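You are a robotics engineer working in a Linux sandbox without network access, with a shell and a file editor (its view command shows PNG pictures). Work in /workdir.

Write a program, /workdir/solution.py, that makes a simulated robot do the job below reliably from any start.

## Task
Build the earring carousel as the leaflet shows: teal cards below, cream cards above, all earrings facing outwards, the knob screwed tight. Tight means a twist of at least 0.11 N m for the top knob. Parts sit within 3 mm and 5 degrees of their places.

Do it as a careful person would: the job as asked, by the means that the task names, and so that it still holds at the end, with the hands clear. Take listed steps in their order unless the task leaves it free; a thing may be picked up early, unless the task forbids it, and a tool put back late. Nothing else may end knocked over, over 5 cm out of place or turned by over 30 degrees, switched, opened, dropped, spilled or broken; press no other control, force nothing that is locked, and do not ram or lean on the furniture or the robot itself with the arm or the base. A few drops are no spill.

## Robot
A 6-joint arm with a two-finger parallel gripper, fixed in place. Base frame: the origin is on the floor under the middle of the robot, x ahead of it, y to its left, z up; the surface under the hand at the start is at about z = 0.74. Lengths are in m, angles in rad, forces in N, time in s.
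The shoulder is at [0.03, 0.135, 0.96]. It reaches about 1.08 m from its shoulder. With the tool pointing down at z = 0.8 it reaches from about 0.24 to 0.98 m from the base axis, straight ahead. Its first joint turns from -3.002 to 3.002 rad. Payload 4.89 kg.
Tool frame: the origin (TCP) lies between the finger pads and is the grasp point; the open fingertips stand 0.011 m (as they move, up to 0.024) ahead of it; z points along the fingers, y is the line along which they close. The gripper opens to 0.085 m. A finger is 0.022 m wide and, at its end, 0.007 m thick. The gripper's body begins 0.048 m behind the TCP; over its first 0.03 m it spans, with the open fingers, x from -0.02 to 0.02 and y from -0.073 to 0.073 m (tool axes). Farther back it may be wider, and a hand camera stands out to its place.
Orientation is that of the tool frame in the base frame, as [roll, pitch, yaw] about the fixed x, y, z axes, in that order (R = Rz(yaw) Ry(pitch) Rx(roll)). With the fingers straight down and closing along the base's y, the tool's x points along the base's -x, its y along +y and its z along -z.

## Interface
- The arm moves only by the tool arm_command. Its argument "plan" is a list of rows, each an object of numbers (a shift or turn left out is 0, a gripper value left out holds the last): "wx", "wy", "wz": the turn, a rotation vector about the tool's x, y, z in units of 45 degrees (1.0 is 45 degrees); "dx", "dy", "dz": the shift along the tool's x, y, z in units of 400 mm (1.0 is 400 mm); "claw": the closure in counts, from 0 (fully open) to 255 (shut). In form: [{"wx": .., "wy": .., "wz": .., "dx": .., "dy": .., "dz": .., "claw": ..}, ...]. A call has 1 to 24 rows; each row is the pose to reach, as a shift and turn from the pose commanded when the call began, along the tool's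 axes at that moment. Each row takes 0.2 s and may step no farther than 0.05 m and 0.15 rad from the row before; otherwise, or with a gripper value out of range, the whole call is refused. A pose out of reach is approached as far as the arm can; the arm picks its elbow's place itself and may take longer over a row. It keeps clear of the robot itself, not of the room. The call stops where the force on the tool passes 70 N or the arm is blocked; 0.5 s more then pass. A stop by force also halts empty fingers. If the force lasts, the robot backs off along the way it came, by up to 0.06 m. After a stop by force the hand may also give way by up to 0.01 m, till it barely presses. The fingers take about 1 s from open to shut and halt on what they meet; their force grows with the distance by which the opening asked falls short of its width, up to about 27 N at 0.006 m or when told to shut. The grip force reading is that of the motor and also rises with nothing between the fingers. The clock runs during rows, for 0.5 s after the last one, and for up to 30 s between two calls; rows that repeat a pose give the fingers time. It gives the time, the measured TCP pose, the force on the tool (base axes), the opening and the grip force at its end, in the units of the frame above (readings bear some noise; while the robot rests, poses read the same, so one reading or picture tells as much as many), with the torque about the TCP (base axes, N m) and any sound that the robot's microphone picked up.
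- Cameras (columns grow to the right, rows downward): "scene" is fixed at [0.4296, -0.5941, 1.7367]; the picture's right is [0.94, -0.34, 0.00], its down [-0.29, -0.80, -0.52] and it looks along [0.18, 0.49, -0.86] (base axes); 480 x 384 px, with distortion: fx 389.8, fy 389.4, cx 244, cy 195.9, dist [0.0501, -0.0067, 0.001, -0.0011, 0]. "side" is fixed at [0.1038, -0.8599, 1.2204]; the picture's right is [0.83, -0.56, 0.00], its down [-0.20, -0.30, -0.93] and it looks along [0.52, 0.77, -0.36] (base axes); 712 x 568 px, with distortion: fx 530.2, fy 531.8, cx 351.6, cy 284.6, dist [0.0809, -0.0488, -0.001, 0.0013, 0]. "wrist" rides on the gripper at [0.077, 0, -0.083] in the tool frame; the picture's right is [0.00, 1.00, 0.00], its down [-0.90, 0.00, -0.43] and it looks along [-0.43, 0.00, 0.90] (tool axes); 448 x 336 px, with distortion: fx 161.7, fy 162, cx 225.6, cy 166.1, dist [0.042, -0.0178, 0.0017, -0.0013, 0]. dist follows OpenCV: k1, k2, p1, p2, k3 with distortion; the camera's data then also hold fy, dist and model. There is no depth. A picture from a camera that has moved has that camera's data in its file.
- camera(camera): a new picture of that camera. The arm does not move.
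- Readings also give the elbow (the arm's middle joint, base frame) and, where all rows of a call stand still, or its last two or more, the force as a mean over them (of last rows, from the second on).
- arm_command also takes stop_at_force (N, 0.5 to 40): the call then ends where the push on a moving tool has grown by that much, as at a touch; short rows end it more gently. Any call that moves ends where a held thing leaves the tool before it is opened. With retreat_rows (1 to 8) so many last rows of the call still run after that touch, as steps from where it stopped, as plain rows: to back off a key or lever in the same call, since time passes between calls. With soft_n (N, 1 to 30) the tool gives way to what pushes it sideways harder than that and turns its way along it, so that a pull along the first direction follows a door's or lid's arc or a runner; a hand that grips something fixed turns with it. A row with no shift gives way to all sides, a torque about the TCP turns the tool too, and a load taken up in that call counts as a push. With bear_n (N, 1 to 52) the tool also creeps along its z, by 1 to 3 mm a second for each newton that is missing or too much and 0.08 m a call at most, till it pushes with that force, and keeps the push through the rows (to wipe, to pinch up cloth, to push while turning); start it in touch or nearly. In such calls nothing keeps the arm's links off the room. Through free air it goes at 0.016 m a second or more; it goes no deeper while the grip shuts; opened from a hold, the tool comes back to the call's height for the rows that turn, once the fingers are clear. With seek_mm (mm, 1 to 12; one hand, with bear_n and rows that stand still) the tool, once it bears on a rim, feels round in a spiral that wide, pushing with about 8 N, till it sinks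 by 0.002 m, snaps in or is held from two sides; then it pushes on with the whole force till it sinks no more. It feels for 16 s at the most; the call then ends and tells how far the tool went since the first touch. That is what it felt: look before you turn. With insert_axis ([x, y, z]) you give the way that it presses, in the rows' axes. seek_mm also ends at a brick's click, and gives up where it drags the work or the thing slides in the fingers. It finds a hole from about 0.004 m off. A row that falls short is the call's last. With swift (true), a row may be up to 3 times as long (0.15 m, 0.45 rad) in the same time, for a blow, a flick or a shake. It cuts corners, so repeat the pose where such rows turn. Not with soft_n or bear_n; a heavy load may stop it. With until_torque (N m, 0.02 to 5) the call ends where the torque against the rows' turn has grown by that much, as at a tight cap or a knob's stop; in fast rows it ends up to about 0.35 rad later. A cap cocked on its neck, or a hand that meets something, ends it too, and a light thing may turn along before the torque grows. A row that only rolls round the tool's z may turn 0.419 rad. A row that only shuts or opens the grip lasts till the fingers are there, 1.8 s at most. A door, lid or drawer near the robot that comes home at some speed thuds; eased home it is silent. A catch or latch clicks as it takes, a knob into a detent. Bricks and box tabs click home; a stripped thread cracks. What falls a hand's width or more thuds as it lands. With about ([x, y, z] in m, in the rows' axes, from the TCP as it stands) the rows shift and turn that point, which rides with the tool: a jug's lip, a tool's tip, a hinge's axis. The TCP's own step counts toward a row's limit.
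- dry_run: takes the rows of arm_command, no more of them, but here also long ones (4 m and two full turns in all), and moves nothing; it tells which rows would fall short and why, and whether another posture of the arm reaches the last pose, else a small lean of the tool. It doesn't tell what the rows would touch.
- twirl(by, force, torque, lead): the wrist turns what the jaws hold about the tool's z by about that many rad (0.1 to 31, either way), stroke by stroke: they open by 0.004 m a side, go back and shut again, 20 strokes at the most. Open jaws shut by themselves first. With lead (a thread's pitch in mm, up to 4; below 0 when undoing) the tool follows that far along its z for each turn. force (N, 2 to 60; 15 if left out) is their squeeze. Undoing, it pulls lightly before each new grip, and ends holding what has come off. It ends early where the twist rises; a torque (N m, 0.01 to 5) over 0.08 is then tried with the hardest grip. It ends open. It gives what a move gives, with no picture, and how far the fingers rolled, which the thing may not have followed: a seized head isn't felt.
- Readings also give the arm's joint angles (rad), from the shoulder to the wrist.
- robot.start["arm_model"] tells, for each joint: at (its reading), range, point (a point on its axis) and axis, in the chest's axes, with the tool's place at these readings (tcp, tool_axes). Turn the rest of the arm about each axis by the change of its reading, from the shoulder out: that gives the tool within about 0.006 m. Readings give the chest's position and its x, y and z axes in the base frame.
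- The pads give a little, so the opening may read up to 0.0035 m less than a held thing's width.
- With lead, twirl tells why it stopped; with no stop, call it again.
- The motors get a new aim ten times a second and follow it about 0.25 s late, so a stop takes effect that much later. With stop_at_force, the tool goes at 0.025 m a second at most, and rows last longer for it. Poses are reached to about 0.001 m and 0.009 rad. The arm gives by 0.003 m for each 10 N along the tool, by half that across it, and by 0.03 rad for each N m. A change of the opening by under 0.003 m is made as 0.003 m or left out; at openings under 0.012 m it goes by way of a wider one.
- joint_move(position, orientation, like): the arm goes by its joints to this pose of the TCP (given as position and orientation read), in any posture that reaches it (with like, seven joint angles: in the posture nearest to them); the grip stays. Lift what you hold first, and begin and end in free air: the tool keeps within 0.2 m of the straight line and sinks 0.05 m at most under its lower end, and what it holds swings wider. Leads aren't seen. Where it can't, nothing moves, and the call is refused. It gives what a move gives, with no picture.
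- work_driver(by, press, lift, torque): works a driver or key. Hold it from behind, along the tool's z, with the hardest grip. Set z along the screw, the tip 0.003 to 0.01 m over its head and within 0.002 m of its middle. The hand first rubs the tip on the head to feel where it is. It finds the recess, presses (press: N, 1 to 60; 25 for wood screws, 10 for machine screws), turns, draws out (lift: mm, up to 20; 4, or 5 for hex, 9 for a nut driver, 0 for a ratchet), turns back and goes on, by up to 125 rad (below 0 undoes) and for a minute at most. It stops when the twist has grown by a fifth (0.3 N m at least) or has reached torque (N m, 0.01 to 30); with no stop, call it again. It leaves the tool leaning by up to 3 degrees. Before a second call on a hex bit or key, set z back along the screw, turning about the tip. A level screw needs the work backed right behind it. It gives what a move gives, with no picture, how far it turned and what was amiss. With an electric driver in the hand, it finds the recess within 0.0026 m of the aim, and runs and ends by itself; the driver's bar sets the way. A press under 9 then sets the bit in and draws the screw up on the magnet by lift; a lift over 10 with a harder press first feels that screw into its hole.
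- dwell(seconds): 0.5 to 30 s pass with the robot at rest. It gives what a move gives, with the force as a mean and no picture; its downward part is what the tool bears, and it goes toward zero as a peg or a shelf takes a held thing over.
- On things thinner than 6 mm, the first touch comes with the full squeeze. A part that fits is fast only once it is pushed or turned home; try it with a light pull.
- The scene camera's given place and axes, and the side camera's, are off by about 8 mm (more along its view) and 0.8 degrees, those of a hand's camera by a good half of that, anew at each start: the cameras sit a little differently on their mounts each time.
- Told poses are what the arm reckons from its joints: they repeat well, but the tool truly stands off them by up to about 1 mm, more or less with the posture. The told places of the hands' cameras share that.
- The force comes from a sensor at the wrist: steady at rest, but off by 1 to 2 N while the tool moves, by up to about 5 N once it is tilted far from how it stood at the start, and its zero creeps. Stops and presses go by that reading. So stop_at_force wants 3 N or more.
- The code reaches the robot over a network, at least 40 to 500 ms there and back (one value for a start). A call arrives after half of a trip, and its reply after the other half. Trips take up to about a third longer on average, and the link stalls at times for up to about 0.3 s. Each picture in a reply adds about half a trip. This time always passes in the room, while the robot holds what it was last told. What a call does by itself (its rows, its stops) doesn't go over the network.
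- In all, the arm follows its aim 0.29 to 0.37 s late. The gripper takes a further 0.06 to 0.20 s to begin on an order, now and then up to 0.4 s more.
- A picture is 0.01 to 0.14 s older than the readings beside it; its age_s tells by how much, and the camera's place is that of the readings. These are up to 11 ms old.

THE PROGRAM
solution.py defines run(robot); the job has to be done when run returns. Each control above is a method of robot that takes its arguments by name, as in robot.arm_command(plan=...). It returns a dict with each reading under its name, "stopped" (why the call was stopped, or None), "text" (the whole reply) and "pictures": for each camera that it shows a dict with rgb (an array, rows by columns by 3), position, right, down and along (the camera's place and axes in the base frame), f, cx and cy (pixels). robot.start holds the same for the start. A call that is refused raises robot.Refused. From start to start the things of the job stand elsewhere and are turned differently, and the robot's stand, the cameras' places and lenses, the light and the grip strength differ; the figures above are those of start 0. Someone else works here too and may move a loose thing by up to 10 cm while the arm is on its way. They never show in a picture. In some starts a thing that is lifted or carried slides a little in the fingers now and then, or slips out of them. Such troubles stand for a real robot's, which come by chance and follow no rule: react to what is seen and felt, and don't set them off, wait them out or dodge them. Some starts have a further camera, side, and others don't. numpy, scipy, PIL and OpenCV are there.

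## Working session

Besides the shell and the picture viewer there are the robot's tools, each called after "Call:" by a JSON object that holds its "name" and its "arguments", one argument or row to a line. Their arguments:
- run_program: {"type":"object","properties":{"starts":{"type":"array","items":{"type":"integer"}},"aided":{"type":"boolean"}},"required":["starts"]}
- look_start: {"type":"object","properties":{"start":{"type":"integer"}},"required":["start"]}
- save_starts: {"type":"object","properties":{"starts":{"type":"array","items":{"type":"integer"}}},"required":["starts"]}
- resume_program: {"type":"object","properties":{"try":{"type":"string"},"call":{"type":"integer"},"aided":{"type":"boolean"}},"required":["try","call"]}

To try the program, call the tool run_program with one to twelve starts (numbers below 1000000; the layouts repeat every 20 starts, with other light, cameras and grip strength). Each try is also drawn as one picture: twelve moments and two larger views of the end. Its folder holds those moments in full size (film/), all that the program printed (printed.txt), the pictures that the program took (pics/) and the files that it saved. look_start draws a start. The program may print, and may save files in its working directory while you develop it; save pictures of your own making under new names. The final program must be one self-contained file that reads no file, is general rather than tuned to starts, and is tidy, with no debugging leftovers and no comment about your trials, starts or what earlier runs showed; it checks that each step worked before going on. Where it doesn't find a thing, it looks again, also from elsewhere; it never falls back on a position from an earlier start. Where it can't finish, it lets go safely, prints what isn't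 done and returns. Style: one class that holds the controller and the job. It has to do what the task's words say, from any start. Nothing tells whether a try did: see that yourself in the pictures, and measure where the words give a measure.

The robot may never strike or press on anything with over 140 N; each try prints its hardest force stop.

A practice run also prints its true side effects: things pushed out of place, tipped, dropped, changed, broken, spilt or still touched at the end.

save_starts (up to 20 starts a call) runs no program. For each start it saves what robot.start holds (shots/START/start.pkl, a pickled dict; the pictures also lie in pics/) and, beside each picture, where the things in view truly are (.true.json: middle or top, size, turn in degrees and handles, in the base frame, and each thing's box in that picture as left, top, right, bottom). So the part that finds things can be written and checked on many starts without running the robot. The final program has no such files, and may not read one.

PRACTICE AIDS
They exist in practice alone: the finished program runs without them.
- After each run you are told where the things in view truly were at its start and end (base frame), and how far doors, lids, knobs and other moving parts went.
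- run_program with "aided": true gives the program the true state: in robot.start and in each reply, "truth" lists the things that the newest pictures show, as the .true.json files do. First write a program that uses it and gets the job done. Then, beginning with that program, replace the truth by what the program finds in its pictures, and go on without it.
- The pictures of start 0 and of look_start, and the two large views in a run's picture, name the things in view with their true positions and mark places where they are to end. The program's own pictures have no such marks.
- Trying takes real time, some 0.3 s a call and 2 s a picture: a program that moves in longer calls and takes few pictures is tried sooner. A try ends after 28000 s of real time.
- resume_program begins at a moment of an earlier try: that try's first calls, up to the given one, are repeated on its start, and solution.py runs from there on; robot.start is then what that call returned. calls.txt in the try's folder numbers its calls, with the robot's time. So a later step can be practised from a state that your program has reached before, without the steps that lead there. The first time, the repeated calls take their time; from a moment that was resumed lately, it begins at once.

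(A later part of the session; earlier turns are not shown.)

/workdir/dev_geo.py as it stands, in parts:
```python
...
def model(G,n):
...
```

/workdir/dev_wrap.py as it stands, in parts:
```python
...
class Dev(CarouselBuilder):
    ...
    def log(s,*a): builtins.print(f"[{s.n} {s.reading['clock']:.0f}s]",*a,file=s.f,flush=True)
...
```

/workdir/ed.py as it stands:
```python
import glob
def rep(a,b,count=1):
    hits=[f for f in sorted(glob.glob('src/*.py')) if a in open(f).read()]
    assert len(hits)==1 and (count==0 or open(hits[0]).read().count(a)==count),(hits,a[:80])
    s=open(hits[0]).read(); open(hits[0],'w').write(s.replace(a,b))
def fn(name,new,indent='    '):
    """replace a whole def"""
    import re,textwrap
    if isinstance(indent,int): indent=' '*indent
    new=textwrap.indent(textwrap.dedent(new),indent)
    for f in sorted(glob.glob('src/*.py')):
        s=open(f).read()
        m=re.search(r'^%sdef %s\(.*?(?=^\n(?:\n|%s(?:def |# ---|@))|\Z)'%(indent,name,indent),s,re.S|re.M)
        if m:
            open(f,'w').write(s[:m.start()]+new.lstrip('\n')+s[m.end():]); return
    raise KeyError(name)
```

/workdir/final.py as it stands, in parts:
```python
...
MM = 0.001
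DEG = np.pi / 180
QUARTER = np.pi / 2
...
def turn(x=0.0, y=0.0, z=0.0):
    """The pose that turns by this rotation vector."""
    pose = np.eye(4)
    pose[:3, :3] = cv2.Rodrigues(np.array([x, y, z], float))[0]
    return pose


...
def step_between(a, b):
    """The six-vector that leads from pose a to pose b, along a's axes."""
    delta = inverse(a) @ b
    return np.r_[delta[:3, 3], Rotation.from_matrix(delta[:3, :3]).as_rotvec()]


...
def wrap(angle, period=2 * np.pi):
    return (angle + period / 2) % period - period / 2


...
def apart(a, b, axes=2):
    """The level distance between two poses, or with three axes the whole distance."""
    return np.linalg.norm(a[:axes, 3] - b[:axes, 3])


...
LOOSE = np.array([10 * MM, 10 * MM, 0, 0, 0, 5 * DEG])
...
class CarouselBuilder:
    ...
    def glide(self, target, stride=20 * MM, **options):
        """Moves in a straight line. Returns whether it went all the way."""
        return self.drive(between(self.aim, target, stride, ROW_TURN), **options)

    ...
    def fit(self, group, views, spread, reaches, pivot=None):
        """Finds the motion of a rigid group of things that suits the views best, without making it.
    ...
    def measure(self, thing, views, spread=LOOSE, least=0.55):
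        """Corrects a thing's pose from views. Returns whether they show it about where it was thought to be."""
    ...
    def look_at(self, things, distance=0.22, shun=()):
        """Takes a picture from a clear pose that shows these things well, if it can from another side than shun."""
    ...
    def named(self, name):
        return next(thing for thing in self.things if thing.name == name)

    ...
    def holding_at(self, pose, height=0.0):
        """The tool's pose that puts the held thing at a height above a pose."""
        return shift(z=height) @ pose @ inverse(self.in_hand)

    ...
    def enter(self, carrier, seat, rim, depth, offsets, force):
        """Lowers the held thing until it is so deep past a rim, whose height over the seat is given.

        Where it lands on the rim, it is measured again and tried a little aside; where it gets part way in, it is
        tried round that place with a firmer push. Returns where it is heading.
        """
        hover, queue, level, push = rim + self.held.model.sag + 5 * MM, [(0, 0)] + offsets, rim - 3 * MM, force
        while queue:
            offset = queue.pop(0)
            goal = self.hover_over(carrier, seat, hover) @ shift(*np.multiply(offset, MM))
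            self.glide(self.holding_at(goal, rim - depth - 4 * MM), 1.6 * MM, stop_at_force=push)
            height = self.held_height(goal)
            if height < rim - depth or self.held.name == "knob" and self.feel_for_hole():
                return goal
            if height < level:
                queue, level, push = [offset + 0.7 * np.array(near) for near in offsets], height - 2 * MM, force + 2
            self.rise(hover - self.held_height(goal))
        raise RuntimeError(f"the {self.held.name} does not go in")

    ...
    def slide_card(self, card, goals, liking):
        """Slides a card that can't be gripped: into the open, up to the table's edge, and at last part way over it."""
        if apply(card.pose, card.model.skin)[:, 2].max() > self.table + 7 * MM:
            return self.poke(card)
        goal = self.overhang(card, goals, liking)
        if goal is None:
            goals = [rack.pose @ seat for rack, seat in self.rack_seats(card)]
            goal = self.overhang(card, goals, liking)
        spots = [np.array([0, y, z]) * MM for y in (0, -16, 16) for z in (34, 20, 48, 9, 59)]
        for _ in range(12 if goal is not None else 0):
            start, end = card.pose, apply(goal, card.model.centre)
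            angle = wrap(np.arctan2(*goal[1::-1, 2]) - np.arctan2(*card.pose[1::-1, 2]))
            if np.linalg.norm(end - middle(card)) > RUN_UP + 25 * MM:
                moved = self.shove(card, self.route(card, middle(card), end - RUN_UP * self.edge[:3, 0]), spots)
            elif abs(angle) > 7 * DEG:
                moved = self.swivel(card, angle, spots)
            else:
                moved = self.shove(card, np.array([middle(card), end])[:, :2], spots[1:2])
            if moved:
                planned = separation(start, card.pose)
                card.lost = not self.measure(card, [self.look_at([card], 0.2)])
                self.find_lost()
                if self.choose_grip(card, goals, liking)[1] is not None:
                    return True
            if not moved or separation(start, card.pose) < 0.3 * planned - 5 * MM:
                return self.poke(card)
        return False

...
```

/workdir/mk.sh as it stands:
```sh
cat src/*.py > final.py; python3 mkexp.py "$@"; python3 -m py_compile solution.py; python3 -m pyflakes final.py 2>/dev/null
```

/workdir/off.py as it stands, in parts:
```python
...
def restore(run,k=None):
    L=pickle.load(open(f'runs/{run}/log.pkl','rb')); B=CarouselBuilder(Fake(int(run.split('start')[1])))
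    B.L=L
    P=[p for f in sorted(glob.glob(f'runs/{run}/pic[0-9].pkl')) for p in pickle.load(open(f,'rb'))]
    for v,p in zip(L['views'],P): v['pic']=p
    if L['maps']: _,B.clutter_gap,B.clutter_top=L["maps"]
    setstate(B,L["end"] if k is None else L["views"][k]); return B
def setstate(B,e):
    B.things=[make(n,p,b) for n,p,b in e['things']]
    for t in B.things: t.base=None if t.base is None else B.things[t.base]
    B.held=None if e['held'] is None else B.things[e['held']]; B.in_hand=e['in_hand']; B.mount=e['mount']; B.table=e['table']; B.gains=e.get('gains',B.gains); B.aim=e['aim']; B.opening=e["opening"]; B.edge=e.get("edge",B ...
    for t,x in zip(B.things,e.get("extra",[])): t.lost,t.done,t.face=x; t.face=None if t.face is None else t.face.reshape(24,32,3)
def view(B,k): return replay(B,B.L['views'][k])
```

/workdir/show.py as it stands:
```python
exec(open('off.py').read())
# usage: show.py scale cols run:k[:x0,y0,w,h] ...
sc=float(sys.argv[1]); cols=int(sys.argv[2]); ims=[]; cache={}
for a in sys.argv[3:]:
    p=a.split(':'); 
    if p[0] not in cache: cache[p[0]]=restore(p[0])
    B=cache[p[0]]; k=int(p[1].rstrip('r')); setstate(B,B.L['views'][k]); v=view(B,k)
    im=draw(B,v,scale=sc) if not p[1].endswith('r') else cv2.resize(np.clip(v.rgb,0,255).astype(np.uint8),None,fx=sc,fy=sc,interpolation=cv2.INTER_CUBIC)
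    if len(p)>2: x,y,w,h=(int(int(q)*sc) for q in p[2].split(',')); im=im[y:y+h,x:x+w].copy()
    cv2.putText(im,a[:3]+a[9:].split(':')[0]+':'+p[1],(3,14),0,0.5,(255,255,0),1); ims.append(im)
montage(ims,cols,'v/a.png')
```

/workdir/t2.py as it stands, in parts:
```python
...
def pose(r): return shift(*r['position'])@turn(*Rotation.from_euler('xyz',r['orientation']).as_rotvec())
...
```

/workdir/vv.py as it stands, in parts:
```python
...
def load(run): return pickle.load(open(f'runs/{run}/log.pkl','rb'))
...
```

```bash
cd /workdir; grep -n "STEP 13" -A 75 runs/064_start151/log.txt | cut -c1-200 | awk 'NR<30 || NR>62'; cat t46.py | head -50
```

```text
277:[460 1146s] STEP 13 cream card 3
278-[464 1155s]   measure rack v [94] True 81/81 move [ 0.2 -0.8  0.   0.   0.   0.2] err [-0.3 -0.7  0.4] yaw 0.0 tilt 0
279-[464 1155s]   seated cream card 35/41 move [ 0.  -0.  -0.1 -0.2 -0.   0.1] err [ 1.7 -0.6 -0.1] yaw -0.5 tilt 1
280-[464 1155s]   read True pattern 0.32 lettering 0.44
281-[464 1155s] PICK cream card tilt 30 gyaw 90.0 roll 1.7 span 0.56 gaps [20. 20. 20. 20. 20. 20. 20.]
282-[467 1160s]   measure rack v [95] True 52/52 move [-0.6 -0.2  0.   0.   0.  -0. ] err [ 0.4 -0.6  0.4] yaw 0.0 tilt 0
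283-[471 1166s]    SLIDE cream card world [-0.2  0.3 -6.3] tilt 0.0 -> 1.0 at [0.706, 0.026, 0.805] after 1.8 w 0.002
284-[471 1168s]   picked w 0.002 err [ 1.7 -0.7  6.2] yaw 0.4 tilt 1
285-[471 1168s]   ENTER roll -1.0 gaps [20.   5.3 14.6 20.  20.  20.  20. ] held err [ 1.7 -0.7  6.2] yaw 0.4 tilt 1
286-[473 1168s]    SLIDE cream card world [0.3 2.  0.8] tilt 1.0 -> 1.0 at [0.55, -0.094, 0.924] after 7.7 w 0.002
287-[474 1174s]   measure small tier v [96] True 53/105 move [-2.   0.4  0.   0.   0.   0.2] err [-0.8 -1.  -0.1] yaw -0.1 tilt 0
288-[474 1174s]    STOP [3] row 9: the force on the tool changed by a [0.5423, -0.0959, 0.9679] [0.5, -1.0, 1.5] 0.002 
289-[479 1181s]   measure small tier v [97] True 57/103 move [-2.   0.9  0.   0.   0.   0.4] err [ 0.  -0.6 -0.1] yaw 0.2 tilt 0
290-[479 1181s]    STOP [3] row 8: the force on the tool changed by a [0.5418, -0.0968, 0.9676] [0.6, 0.0, 2.1] 0.002 
291-[484 1187s]   measure small tier v [98] True 52/101 move [-2.1  1.   0.   0.   0.  -0.2] err [-0.1 -0.5 -0.1] yaw 0.0 tilt 0
292-[484 1187s]    STOP [3] row 8: the force on the tool changed by a [0.543, -0.0963, 0.9675] [-0.2, -0.4, 1.4] 0.002 
293-[489 1194s]   measure small tier v [99] True 59/111 move [-2.1  1.3  0.   0.   0.   0.2] err [-0.3 -0.2 -0.1] yaw 0.2 tilt 0
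294-[489 1194s]    STOP [3] row 9: the force on the tool changed by a [0.5417, -0.0966, 0.9673] [0.4, -0.1, 1.5] 0.002 
295-[494 1201s]   measure small tier v [100] True 50/100 move [-1.9  1.4  0.   0.   0.  -0.3] err [-0.1 -0.  -0.1] yaw -0.1 tilt 0
296-[494 1201s]    STOP [3] row 8: the force on the tool changed by a [0.5436, -0.0956, 0.9675] [0.6, -0.4, 2.1] 0.002 
297-[499 1207s]   measure small tier v [101] True 55/110 move [-2.4  1.1  0.   0.   0.   0.2] err [-0.4 -0.5 -0.1] yaw 0.1 tilt 0
298-[499 1207s]    STOP [3] row 9: the force on the tool changed by a [0.5419, -0.0968, 0.9671] [0.8, -0.6, 1.3] 0.002 
299-[504 1214s]   measure small tier v [102] True 61/110 move [-2.6  1.2  0.   0.   0.   0.2] err [-0.7 -0.5 -0.1] yaw -0.7 tilt 0
300-[504 1214s]    STOP [3] row 8: the force on the tool changed by a [0.5432, -0.0961, 0.9672] [0.4, 0.3, 0.9] 0.002 
301-[509 1221s]   measure small tier v [103] True 55/103 move [-2.   1.4  0.   0.   0.   0.3] err [-0.2 -0.1 -0.1] yaw -0.5 tilt 0
302-[509 1221s]    STOP [3] row 9: the force on the tool changed by a [0.5422, -0.0962, 0.9672] [0.6, -0.1, 1.5] 0.002 
303-[514 1228s]   measure small tier v [104] True 48/103 move [-2.2  1.   0.   0.   0.   0.5] err [-0.2 -0.5 -0.1] yaw 0.1 tilt 0
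304-[514 1228s]    STOP [3] row 9: the force on the tool changed by a [0.5437, -0.0959, 0.967] [0.7, -0.3, 1.7] 0.002 
305-[515 1228s]    MOVED earring card [0.494, -0.072, 0.901] -69.0 0 -> [0.493, -0.074, 0.902] -66.0 3 tool [0.5437, -0.0959, 0.967]
339-[594 1337s]    STOP [3] row 9: the force on the tool changed by a [0.5442, -0.0944, 0.9664] [0.0, -0.1, 2.3] 0.002 
340-[599 1344s]   measure small tier v [121] True 69/112 move [-2.6  1.2  0.   0.   0.  -0.1] err [-0.7 -0.6 -0.1] yaw -0.1 tilt 0
341-[599 1344s]    STOP [3] row 9: the force on the tool changed by a [0.5452, -0.0959, 0.9664] [0.1, 0.0, 2.1] 0.002 
342-[601 1349s] PRINT Setback at cream card 3: the cream card does not go in.
343-[604 1350s]    SLIDE cream card world [-1.2  0.2  0.8] tilt 1.0 -> 35.0 at [0.496, -0.299, 0.786] after 190.6 w 0.002
344-[605 1358s]    STOP [4] row 8: the force on the tool changed by a [0.5269, -0.3047, 0.8114] [0.4, 1.7, 2.1] 0.002 
345-[606 1361s]   let go at 5.0 F [0.4, 1.7, 2.1]
346-[611 1369s]   LOST ['cream card'] v 122
347-[611 1369s]   search cream card [122] 0.9 at [ 500.4 -303.     1. ] lean 90 x_up 1.00 top 157 base None err [-0.6 -1.  -1.1] yaw -14.4 tilt 90 cpu 0.8
348-[614 1374s]   search cream card [122, 123] 0.96 at [ 501.  -303.5    1. ] lean 90 x_up 1.00 top 157 base None err [ 0.  -1.5 -1.1] yaw 8.2 tilt 90 cpu 1.3
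349-[614 1374s]   LOCATED cream card at [ 501.  -303.5    1. ] lean 90 x_up 1.00 top -23 base None err [ 0.  -1.5 -1.1] yaw 8.2 tilt 90
350-[616 1390s]    STOP [3] row 8: the force on the tool changed by a [0.5007, -0.3041, 0.7681] [0.9, -0.1, 2.7] 0.0 
351-[622 1414s]   DRAG True 72 at [ 332.  -524.1    1. ] lean 90 x_up 1.00 top -23 base None err [-5.  -4.1 -1.1] yaw 8.2 tilt 90
352-[625 1416s]   measure cream card v [124] True 81/81 move [ 0.  -4.4  3.1  0.3 -0.   0. ] err [-0.5 -1.1 -1.1] yaw 8.5 tilt 90
exec(open('off.py').read())
R=[]
for f in sorted(sum((glob.glob(f'runs/{p}*/log.pkl') for p in sys.argv[1:]),[])):
    L=pickle.load(open(f,'rb')); V=[(k,v) for k,v in enumerate(L['views']) if v['tag']=='hover_over' and 'card' in v['things'][v['held']][0]]
    calls=[c for c in L['calls'] if 'position' in c[2]]; last=None
    for k,v in V:
        j=min(range(len(calls)),key=lambda j:np.linalg.norm(calls[j][2]['position']-v['tool'][:3,3]))
        name=v['things'][v['held']][0]
        cs=[c for c in calls[j+1:j+3] if c[1].get('stop_at_force')]
        if not cs: continue
        r0=cs[0][2]; r=cs[-1][2]
        T=shift(*r0['position'])@turn(*Rotation.from_euler('xyz',r0['orientation']).as_rotvec())
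        z=(T@v['in_hand'])[2,3]-v['table']
        if z<0.04: continue
        tn='large tier' if name[0]=='t' else 'small tier'
        tier=[a for a in r0['truth'] if a['name']==tn]
        if not tier: continue
        tier=tier[0]
        cd=min([a for a in r0['truth'] if a['name']=='earring card'],key=lambda a:np.linalg.norm(np.array(a['centre'])-r0['position']))
        d=np.array(cd['centre'])-tier['centre']; yaw=tier['yaw']*DEG+QUARTER*round(wrap(np.arctan2(d[1],d[0])-tier['yaw']*DEG)/QUARTER)
        d=turn(z=-yaw)[:3,:3]@d*1e3-[59 if name[0]=='t' else 41,0,0]
        b=turn(z=-yaw)[:3,:3]@((T@v['in_hand'])[:3,3]-tier['centre'])*1e3-[58 if name[0]=='t' else 40,0,0]
        key=(v['held'],v['in_hand'].round(6).tobytes())
        landed=bool(r['stopped']) and (r['position'][2]-r0['position'][2])>-0.0075
        R.append(dict(run=f[5:17],k=k,name=name[:5],first=key!=last,landed=landed,d=d[:2],b=b[:2],dyaw=wrap(cd['yaw']*DEG-QUARTER-yaw)/DEG,tilt=cd['tilt'],ttilt=tier['tilt'],lean=round(np.degrees(np.arcsin(-T[2,0]))),side=int(np.sign(v['in_hand'][1,0])),bear=wrap(yaw-np.arctan2(*tier['centre'][1::-1]))/DEG)); last=key
pickle.dump(R,open('land.pkl','wb'))
for n in 'teal ','cream':
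    for s in -1,1:
        A=[r for r in R if r['first'] and r['name']==n and r['side']==s and r['tilt']<1]
        D=np.array([[*r['d'],r['dyaw'],*r['b']] for r in A]); print(n,s,len(A),'landed',sum(r['landed'] for r in A),'mean',D.mean(0),'sd',D.std(0))
A=[r for r in R if r['tilt']<1]
for n in 'teal ','cream':
  print(n,'landed/all by x (rows) and y (cols -4..4)')
  for x in range(-3,4): print(x,' '.join(f"{sum(r['landed'] for r in S):2}/{len(S):<2}" for y in range(-4,5) for S in [[r for r in A if r['name']==n and round(r['d'][0])==x and round(r['d'][1])==y]]))
for run,n in ('057_start139','cream'),('052_start134','cream'),('052_start126','teal '):
    for r in R:
        if r['run']==run and r['name']==n and r['first']: print(r)
```

```bash
cd /workdir; python3 t46.py 064 2>&1 | head -24; python3 - <<'E'
import pickle,numpy as np
np.set_printoptions(precision=1,suppress=True)
R=pickle.load(open('/workdir/land.pkl','rb'))
for r in R:
    if r['run'] in('064_start151','064_start154') and r['name']=='cream': print(r['run'][-3:],r['k'],r['first'],r['landed'],r['d'],r['b'],round(r['dyaw'],1),r['tilt'],r['ttilt'],r['lean'],r['side'],round(r['bear']))
E
python3 show.py 3 2 064_start151:96 064_start151:95
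```

```text
teal  -1 1 landed 1 mean [-0.31  0.95  0.   -0.17 -0.32] sd [0. 0. 0. 0. 0.]
teal  1 2 landed 2 mean [-0.57 -0.73  0.   -1.17 -0.35] sd [0.66 0.26 0.   1.27 0.36]
cream -1 35 landed 16 mean [-0.15 -0.24 -5.2  -0.11 -0.71] sd [ 0.54  1.01 29.98  0.55  1.  ]
cream 1 19 landed 9 mean [-0.04 -0.28 -9.53 -0.01  0.1 ] sd [ 0.82  0.66 40.18  0.8   0.81]
teal  landed/all by x (rows) and y (cols -4..4)
-3  0/0   0/0   0/0   0/0   0/0   0/0   0/0   0/0   0/0 
-2  0/0   0/0   0/0   0/0   0/0   0/0   0/0   0/0   0/0 
-1  0/0   0/0   0/0   2/2   1/1   0/0   0/0   0/0   0/0 
0  0/0   0/0   1/1   2/2   0/0   1/1   0/0   0/0   0/0 
1  1/1   0/0   0/0   0/0   0/0   0/0   0/0   0/0   0/0 
2  0/0   0/0   0/0   0/0   0/0   0/0   0/0   0/0   0/0 
3  0/0   0/0   0/0   0/0   0/0   0/0   0/0   0/0   0/0 
cream landed/all by x (rows) and y (cols -4..4)
-3  0/0   0/0   0/0   0/0   0/0   0/0   0/0   0/0   0/0 
-2  0/0   0/0   0/0   1/1   0/2   0/0   0/0   0/0   0/0 
-1  0/0   1/1   4/4   3/5   1/4   1/2   1/1   0/0   0/0 
0  1/1   5/5   5/5  11/20  2/16  5/10  0/0   0/0   0/0 
1  0/0   0/0   0/0   3/5   2/3   1/7   0/0   0/0   0/0 
2  0/0   0/0   0/0   0/0   0/0   0/0   0/0   0/0   0/0 
3  0/0   0/0   0/0   0/0   0/0   0/0   0/0   0/0   0/0 
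151 88 True False [0.2 0.6] [ 0.3 -0.1] -1.0 0 0 30 -1 -152
151 92 True False [-0.1 -0.3] [-0.1 -0.6] 0.0 0 0 30 1 28
151 96 True True [0.6 0.8] [1.1 0.4] -1.0 1 0 30 -1 -61
151 97 False True [1.5 1.2] [1.8 0.3] 0.0 1 1 30 -1 -62
151 98 False True [1.  2.5] [1.7 1.6] 0.0 1 1 30 -1 -62
151 99 False True [0.6 1.5] [0.9 0.3] 0.0 1 1 30 -1 -62
151 100 False True [0.4 3.8] [0.8 2.4] 0.0 1 1 30 -1 -62
151 101 False True [0.6 0.8] [ 1.3 -0.3] -1.0 1 1 30 -1 -61
151 102 False True [1.  1.7] [1.2 1.1] -1.0 1 1 30 -1 -61
151 103 False True [1.  1.7] [1.3 0.2] -1.0 2 1 30 -1 -61
151 104 False True [1.4 1.9] [1.6 1. ] -1.0 2 1 30 -1 -60
151 105 False True [0.6 0.1] [ 1.6 -0.8] -1.0 2 1 30 -1 -60
151 106 False True [0.9 3.2] [1.1 1.8] 0.0 2 1 30 -1 -60
151 107 False True [0.6 0.1] [ 1.3 -0.7] 0.0 2 1 30 -1 -60
151 108 False True [0.9 3.2] [1.  1.9] 0.0 2 1 30 -1 -60
151 109 False True [ 1.5 -0.3] [ 1.6 -2.1] 0.0 2 1 30 -1 -60
151 110 False True [0.4 4.5] [1.1 3.1] 0.0 2 1 30 -1 -60
151 111 False True [0.6 0.1] [ 1.3 -1.7] 0.0 2 1 30 -1 -60
151 112 False True [0.9 4.7] [1.1 3.1] -1.0 2 1 30 -1 -59
151 113 False True [1.  2.5] [1.1 0.6] -1.0 2 1 30 -1 -59
151 114 False True [-0.3  2. ] [0.1 0.6] -1.0 2 1 30 -1 -59
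151 115 False True [1.  2.5] [1.6 0.9] -1.0 2 1 30 -1 -59
151 116 False True [-0.3  2. ] [0.3 0.1] 0.0 3 1 30 -1 -59
151 117 False True [-0.3  2. ] [ 0.3 -0. ] 0.0 3 1 30 -1 -59
151 118 False True [0.6 1.6] [1.3 0. ] 0.0 3 1 30 -1 -59
151 119 False True [0.5 3.8] [0.5 1.8] 0.0 3 1 30 -1 -59
151 120 False True [-0.8  3.3] [-0.3  1.3] 0.0 3 1 30 -1 -59
151 121 False True [1.4 3.4] [1.5 1.6] 0.0 3 1 30 -1 -59
154 67 True False [-0.3 -0.5] [-0.1 -1.5] 0.0 0 0 30 -1 177
154 71 True True [-0.3 -0.5] [-0.8  0.2] 0.0 0 1 30 1 87
154 75 True False [-0.3 -1.2] [-0.5 -1.6] -1.0 0 0 30 -1 -92
154 79 True False [-0.3 -0.5] [-0.9 -1.5] 0.0 0 0 30 -1 -3
154 88 True False [0.2 0.1] [-0.4  0.1] 179.0 180 0 30 1 -2
154 97 True True [-0.8 -1.8] [-0.8 -1.4] 0.0 0 1 30 -1 -3
154 98 False True [-0.3 -2. ] [-1.1 -1.4] 1.0 0 1 30 -1 -4
154 99 False False [ 0.6 -0.9] [-0.5 -0.4] 1.0 0 0 30 -1 -5
154 108 True True [-0.3 -1.3] [-0.6 -0.2] 1.0 0 1 30 -1 -5
154 109 False True [0.1 0. ] [-0.5  0.2] 0.0 0 1 30 -1 -5
154 110 False False [0.1 0. ] [ 0. -0.] 0.0 1 0 30 -1 -5
154 119 True True [-0.3 -1.3] [-0.9 -1. ] 0.0 0 1 30 -1 -5
154 120 False True [-0.3 -2.8] [-0.4 -2.8] 1.0 0 1 30 -1 -6
154 121 False True [-0.7 -1.9] [-1.  -0.7] 1.0 0 1 30 -1 -6
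154 122 False True [ 0.2 -1.5] [-0.9 -1.1] 1.0 0 1 30 -1 -6
154 123 False True [-0.3  0.9] [-0.1  1.3] -1.0 0 0 30 -1 -5
154 124 False True [-0.3 -3.5] [-0.5 -3.2] -1.0 0 1 30 -1 -5
154 125 False True [-0.3 -1.3] [-0.9 -1.3] -1.0 0 1 30 -1 -5
154 126 False True [-0.7 -1.9] [-1.1 -2. ] 0.0 0 1 30 -1 -6
154 127 False True [ 0.2 -1.5] [-0.8 -1. ] 0.0 0 1 30 -1 -6
154 128 False True [-0.3 -5.1] [-0.6 -5. ] 0.0 0 1 30 -1 -6
154 129 False False [-0.3 -0.6] [-0.6 -0.3] 0.0 0 0 30 -1 -6
154 138 True True [ 0.2 -1.5] [-0.3 -0.7] -1.0 0 1 30 -1 -6
154 139 False True [ 0.2 -3. ] [-0.1 -2.3] 0.0 0 1 30 -1 -7
154 140 False False [-0.3  0.1] [-0.6  1. ] 0.0 0 0 30 -1 -7
154 161 True False [-0.3  0.1] [-0.9 -0. ] 180.0 180 0 30 1 -7
```

View /workdir/v/a.png

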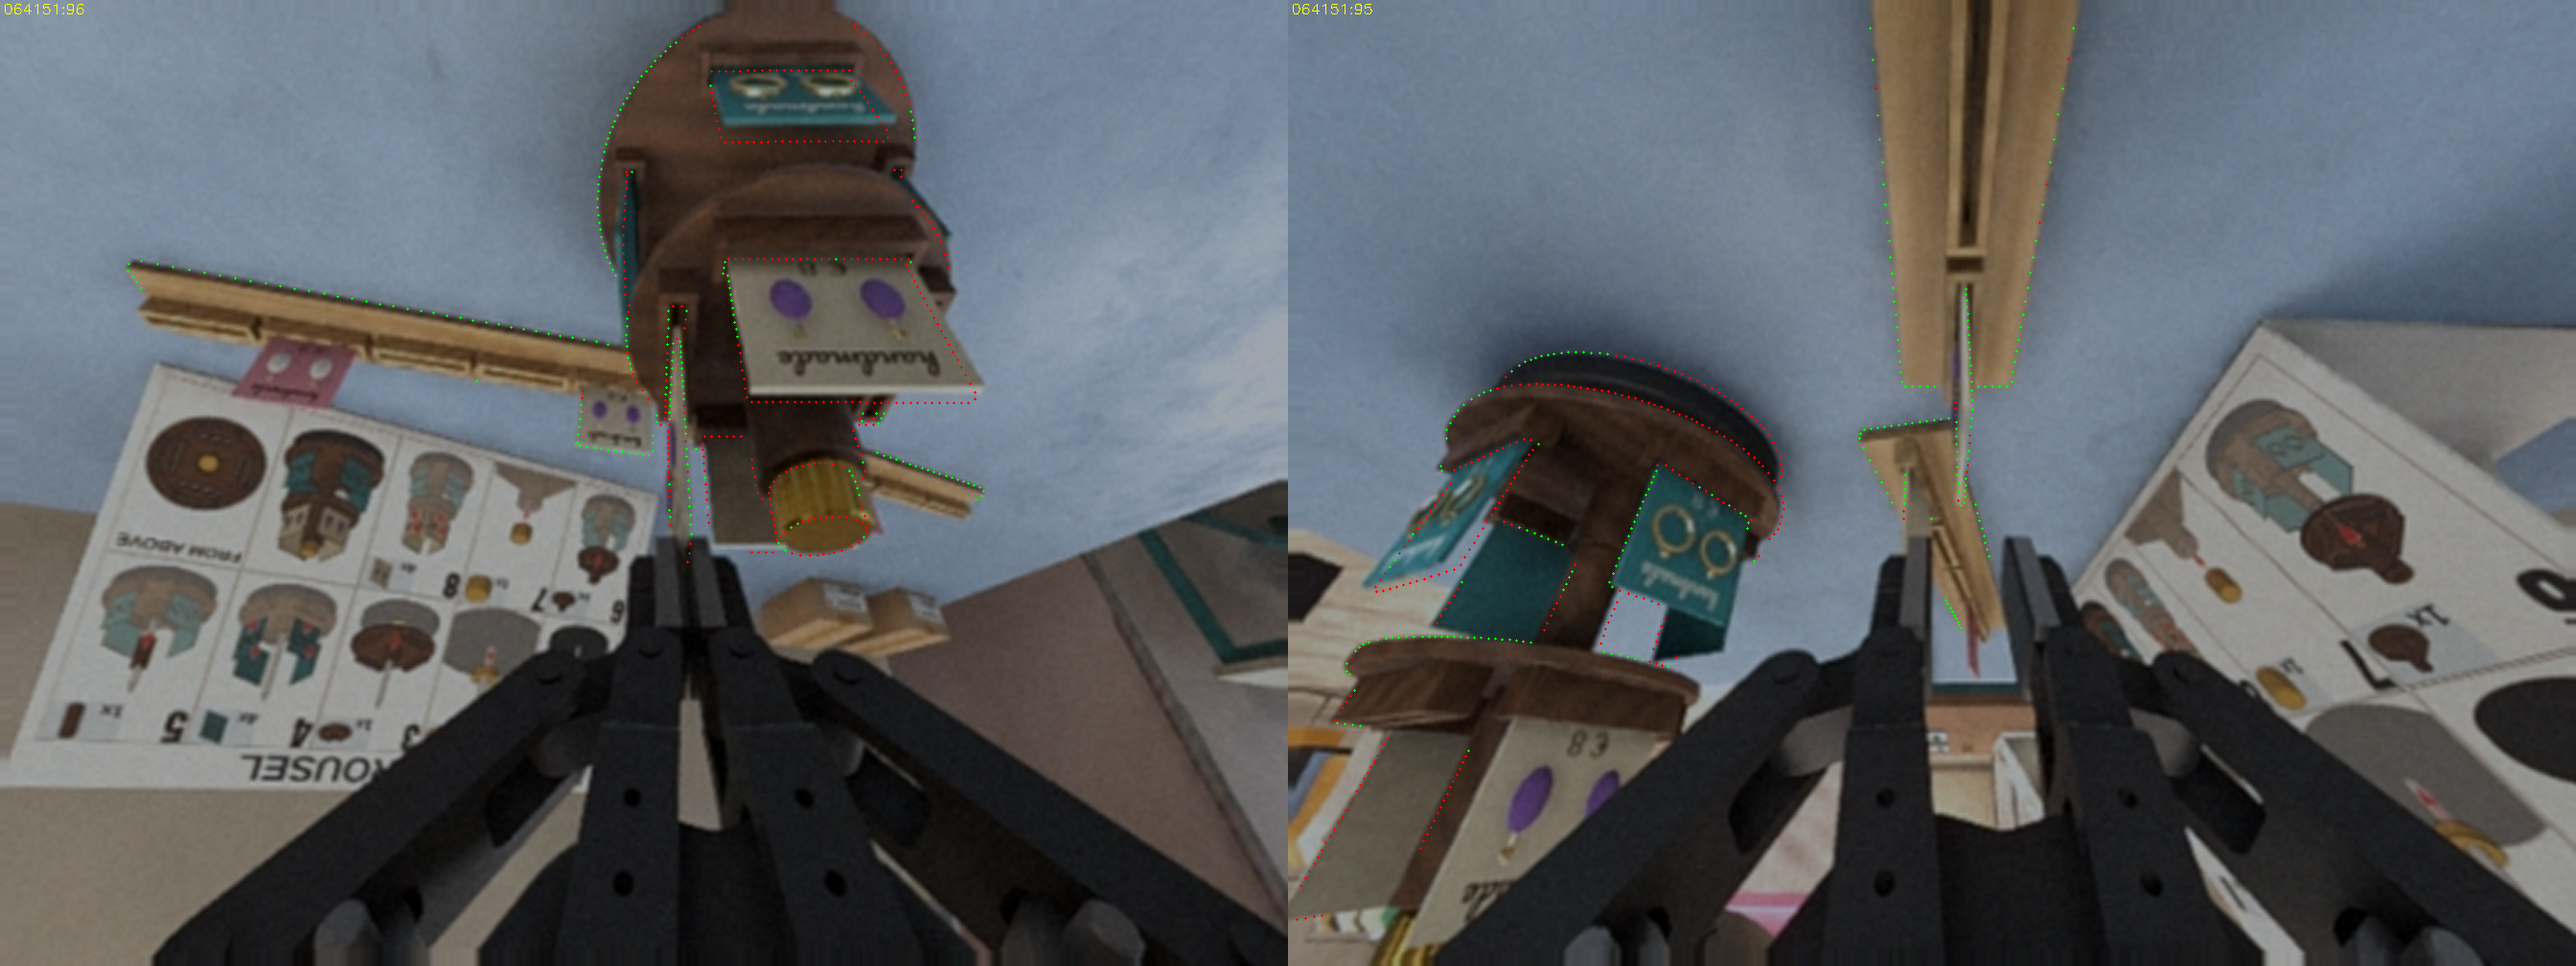

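```bash
cd /workdir; grep -n "def enter" -A 28 src_052/e_job.py; python3 t46.py 051 052 2>&1 | head -4;  python3 t46.py 057 2>&1 | head -4; cat > t57.py <<'E'
exec(open('off.py').read())
# at each first hover: where is the card truly against the slot (before any correction), and what correction does the view give?
R=[]
import re
for f in sorted(sum((glob.glob(f'runs/{p}*/log.pkl') for p in sys.argv[1:]),[])):
    run=f.split('/')[1]; B=restore(run); L=B.L; last=None
    for k,v in enumerate(L['views']):
        if not(v['tag']=='hover_over' and 'card' in v['things'][v['held']][0]): continue
        key=(v['held'],v['in_hand'].round(6).tobytes()); first=key!=last; last=key
        if not first: continue
        setstate(B,v); name=B.held.name; tn='large tier' if name[0]=='t' else 'small tier'; T=B.named(tn)
        if apart(v['tool'],T.pose)>0.1: continue
        tier=[a for a in v['truth'] if a['name']==tn]
        if not tier: continue
        tier=tier[0]; cd=min([a for a in v['truth'] if a['name']=='earring card'],key=lambda a:np.linalg.norm(np.array(a['centre'])-v['tool'][:3,3]))
        if cd['tilt']>0.5: continue
        d=np.array(cd['centre'])-tier['centre']; yaw=tier['yaw']*DEG+QUARTER*round(wrap(np.arctan2(d[1],d[0])-tier['yaw']*DEG)/QUARTER)
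        d=turn(z=-yaw)[:3,:3]@d*1e3-[59 if name[0]=='t' else 41,0,0]
        w=view(B,k); seat=min(T.model.seats,key=lambda s:apart(T.pose@s,B.held.pose)); g0=T.pose@seat
        m,a,b=B.fit([T],[w],LOOSE/10,(6,3,2,2)); c=step_between(B.held.pose,m@g0)[:2]*1e3; c0=step_between(B.held.pose,g0)[:2]*1e3
        R.append((name[:4],int(np.sign(v['in_hand'][1,0])),*d[:2],*c0,*c,a/b))
pickle.dump(R,open('land3.pkl','wb'))
for n in 'teal','crea':
    for s in -1,1:
        A=np.array([r[2:] for r in R if r[0]==n and r[1]==s]); 
        print(n,s,len(A),'conf',A[:,6].mean().round(2))
        for g in 0,0.3,0.5,0.7,1:
            E=A[:,:2]+A[:,2:4]*(1-g)+g*A[:,4:6]; print('   gain',g,'mean',E.mean(0),'sd',E.std(0),'rms',np.sqrt((E**2).mean(0)))
E
time python3 t57.py 051 052 057 064
```

```text
159:    def enter(self, carrier, seat, rim, depth, offsets, force):
160-        """Lowers the held thing until it is so deep past a rim, whose height over the seat is given.
161-
162-        Where it lands on the rim, it is measured again and tried a little aside. Returns where it is heading.
163-        """
164-        landings, hover = {}, rim + self.held.model.sag + 5 * MM
165-        for offset in offsets:
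166-            if landings and min(landings.values()) < max(landings.values()) - depth:
167-                offset = min(landings, key=landings.get)
168-            goal = self.hover_over(carrier, seat, hover) @ shift(*np.multiply(offset, MM))
169-            if self.glide(self.holding_at(goal, rim + 3 * MM), 4 * MM, stop_at_force=force + 2):
170-                self.glide(self.holding_at(goal, rim - depth - 4 * MM), 1.6 * MM, stop_at_force=force)
171-            height = self.tool()[2, 3]
172-            if height < max([self.holding_at(goal, rim)[2, 3], *landings.values()]) - depth:
173-                return goal
174-            landings[offset] = height
175-            self.rise(hover - self.held_height(goal))
176-        raise RuntimeError(f"the {self.held.name} does not go in")
177-
178-    def slot_in(self, carrier, seat):
179-        """Puts the held card into a slot of a rack or tier."""
180-        goal = self.enter(carrier, seat, SLOT_DEPTH, 5 * MM, CARD_OFFSETS, 3)
181-        self.glide(self.holding_at(goal, 0.5 * MM), 2 * MM, stop_at_force=5)
182-        self.let_go(carrier.pose @ seat, carrier)
183-
184-    # -------------------------------------------------------------------------------------------- awkward things
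185-
186-    def move_part(self, thing, leeway):
187-        """Puts a part on an open place, as nearly upright as one grip allows. Returns whether a grip was found."""
teal  -1 35 landed 4 mean [ 0.08  0.42  0.03 -0.19  0.1 ] sd [0.61 0.68 0.45 0.6  0.7 ]
teal  1 35 landed 5 mean [ 0.24 -0.29  0.09  0.09 -0.07] sd [0.44 0.86 0.28 0.51 0.88]
cream -1 41 landed 12 mean [ 0.08 -0.02  0.05 -0.18 -0.38] sd [0.58 1.07 0.44 0.6  1.1 ]
cream 1 27 landed 5 mean [ 0.45  0.11 -0.11  0.33  0.49] sd [0.58 1.03 0.42 0.62 1.14]
teal  -1 24 landed 5 mean [-0.02  0.33 -0.08 -0.12  0.08] sd [0.53 0.73 0.4  0.55 0.77]
teal  1 20 landed 3 mean [ 0.26 -0.15  0.05 -0.04 -0.18] sd [0.43 0.87 0.38 0.57 0.53]
cream -1 21 landed 7 mean [ 0.03  0.02 -0.   -0.06 -0.47] sd [0.53 0.93 0.31 0.58 0.9 ]
cream 1 13 landed 3 mean [ 0.28  0.14  0.15 -0.12  0.48] sd [0.62 1.4  0.53 0.48 1.01]
teal -1 81 conf 0.8
   gain 0 mean [0.19 0.28] sd [0.59 0.86] rms [0.62 0.91]
   gain 0.3 mean [0.17 0.29] sd [0.5  0.78] rms [0.53 0.84]
   gain 0.5 mean [0.16 0.3 ] sd [0.47 0.75] rms [0.49 0.8 ]
   gain 0.7 mean [0.15 0.31] sd [0.45 0.72] rms [0.48 0.78]
   gain 1 mean [0.13 0.32] sd [0.48 0.71] rms [0.5  0.78]
teal 1 75 conf 0.75
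   gain 0 mean [ 0.11 -0.26] sd [0.6  0.92] rms [0.61 0.95]
   gain 0.3 mean [ 0.22 -0.25] sd [0.53 0.81] rms [0.58 0.85]
   gain 0.5 mean [ 0.29 -0.24] sd [0.5  0.75] rms [0.58 0.79]
   gain 0.7 mean [ 0.36 -0.23] sd [0.49 0.71] rms [0.61 0.75]
   gain 1 mean [ 0.47 -0.22] sd [0.49 0.69] rms [0.68 0.72]
crea -1 96 conf 0.71
   gain 0 mean [-0.06  0.02] sd [0.89 1.16] rms [0.89 1.16]
   gain 0.3 mean [-0.02 -0.04] sd [0.75 1.02] rms [0.75 1.02]
   gain 0.5 mean [ 0.01 -0.09] sd [0.67 1.  ] rms [0.67 1.01]
   gain 0.7 mean [ 0.04 -0.13] sd [0.62 1.06] rms [0.62 1.06]
   gain 1 mean [ 0.08 -0.2 ] sd [0.59 1.24] rms [0.59 1.26]
crea 1 60 conf 0.67
   gain 0 mean [-0.21 -0.3 ] sd [0.81 1.29] rms [0.84 1.32]
   gain 0.3 mean [-0.04 -0.17] sd [0.69 1.03] rms [0.69 1.04]
   gain 0.5 mean [ 0.08 -0.08] sd [0.63 0.93] rms [0.64 0.93]
   gain 0.7 mean [0.2  0.01] sd [0.59 0.91] rms [0.62 0.91]
   gain 1 mean [0.37 0.15] sd [0.58 1.05] rms [0.68 1.06]
real	1m6.717s
user	0m55.842s
sys	0m1.996s
```

```bash
cd /workdir; cat chk.py; cat > e.py <<'E'
exec(open('ed.py').read())
rep("""            self.glide(self.holding_at(goal, rim - depth - 4 * MM), 1.6 * MM, stop_at_force=push)
""","""            self.glide(self.holding_at(goal, hover))
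            self.glide(self.holding_at(goal, rim - depth - 4 * MM), 1.6 * MM, stop_at_force=push)
""")
rep("card.lost = not self.measure(card, [self.look_at([card], 0.2)])","card.lost = not self.measure(card, [self.look_at([card], 0.2)], least=0.35)")
E
python3 e.py; cat > t58.py <<'E'
import pickle,glob,sys,numpy as np
o=[]
for f in sorted(sum((glob.glob(f'runs/{p}*/log.pkl') for p in sys.argv[1:]),[])):
    L=pickle.load(open(f,'rb')); y={}; at=None
    for v in L['views']:
        for a in v['truth']:
            if 'tier' in a['name']: y[a['name']]=a['yaw']
        if v['step']==11 and at is None: at=(y['small tier']-y['large tier']+45)%90-45
    if at is not None: o.append((f[5:17],at,(y['small tier']-y['large tier']+45)%90-45))
print([(a[-3:],int(b),int(c)) for a,b,c in o])
E
python3 t58.py 051 052 057 064
```

```text
# usage: chk.py <run prefixes>: end state of aided dev runs, from the last truth of each thing
import sys,glob,pickle,numpy as np
for f in sorted(sum((glob.glob(f'runs/{p}*/log.pkl') for p in sys.argv[1:]),[])):
    L=pickle.load(open(f,'rb')); log=open(f.replace('log.pkl','log.txt')).read().splitlines()
    T=[]
    for tr in [v['truth'] for v in L['views'][-6:]]+[L['calls'][-1][2].get('truth',[])]:
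        for a in tr: T=[b for b in T if not(b['name']==a['name'] and np.linalg.norm(np.subtract(a['centre'],b['centre']))<.02)]+[a]
    foot=[a for a in T if a['name']=='carousel foot']
    c=np.array(foot[0]['centre'][:2]) if foot else np.zeros(2); bad=[]; n=0
    for a in T:
        d=np.array(a['centre'][:2])-c
        if a['name']=='earring card' and np.hypot(*d)<.08:
            out=(np.degrees(np.arctan2(d[1],d[0]))-a['yaw']+90+180)%360-180; n+=1
            if abs(out)>6 or a['tilt']>4 or min(abs(a['centre'][2]-z) for z in(.806,.901))>.0015: bad.append((a['centre'],round(out),a['tilt']))
    P=[l for l in log if 'PRINT' in l]
    print(f[5:17],P[-1][:60] if P else '','setbacks',sum('Setback' in l for l in P),'drops',sum('left the' in l for l in P),'cards',n,'bad',bad,'MOVED',sum('MOVED' in l for l in log),'BUG',sum('BUG' in l for l in log))
[('120', 0, 0), ('121', -1, -1), ('122', 0, 0), ('123', 0, 1), ('124', 0, 0), ('125', 0, 0), ('126', 0, 0), ('127', 0, 0), ('128', 0, 0), ('129', 0, 0), ('130', 0, 0), ('131', 0, 0), ('132', 0, 1), ('133', 0, 0), ('134', 0, -1), ('135', 0, 0), ('136', 0, -1), ('137', 1, 0), ('138', 0, 0), ('139', 0, -2), ('140', 0, 0), ('141', -1, 0), ('142', 0, 1), ('143', 0, 1), ('144', 0, 1), ('145', 0, 1), ('146', 0, 0), ('147', 0, -1), ('148', 0, 0), ('149', -1, 1), ('150', 0, 1), ('151', 0, 3), ('152', 0, 0), ('153', 1, 2), ('154', 0, -4), ('155', 0, 0), ('156', 0, 1), ('157', 1, 0), ('158', 0, 2), ('159', 0, -1), ('160', 0, 0), ('161', -1, -1)]
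```

```bash
cd /workdir; sh mk.sh "dict(limit=1000)"; awk 'length>120' final.py
```

```text
(no output)
```

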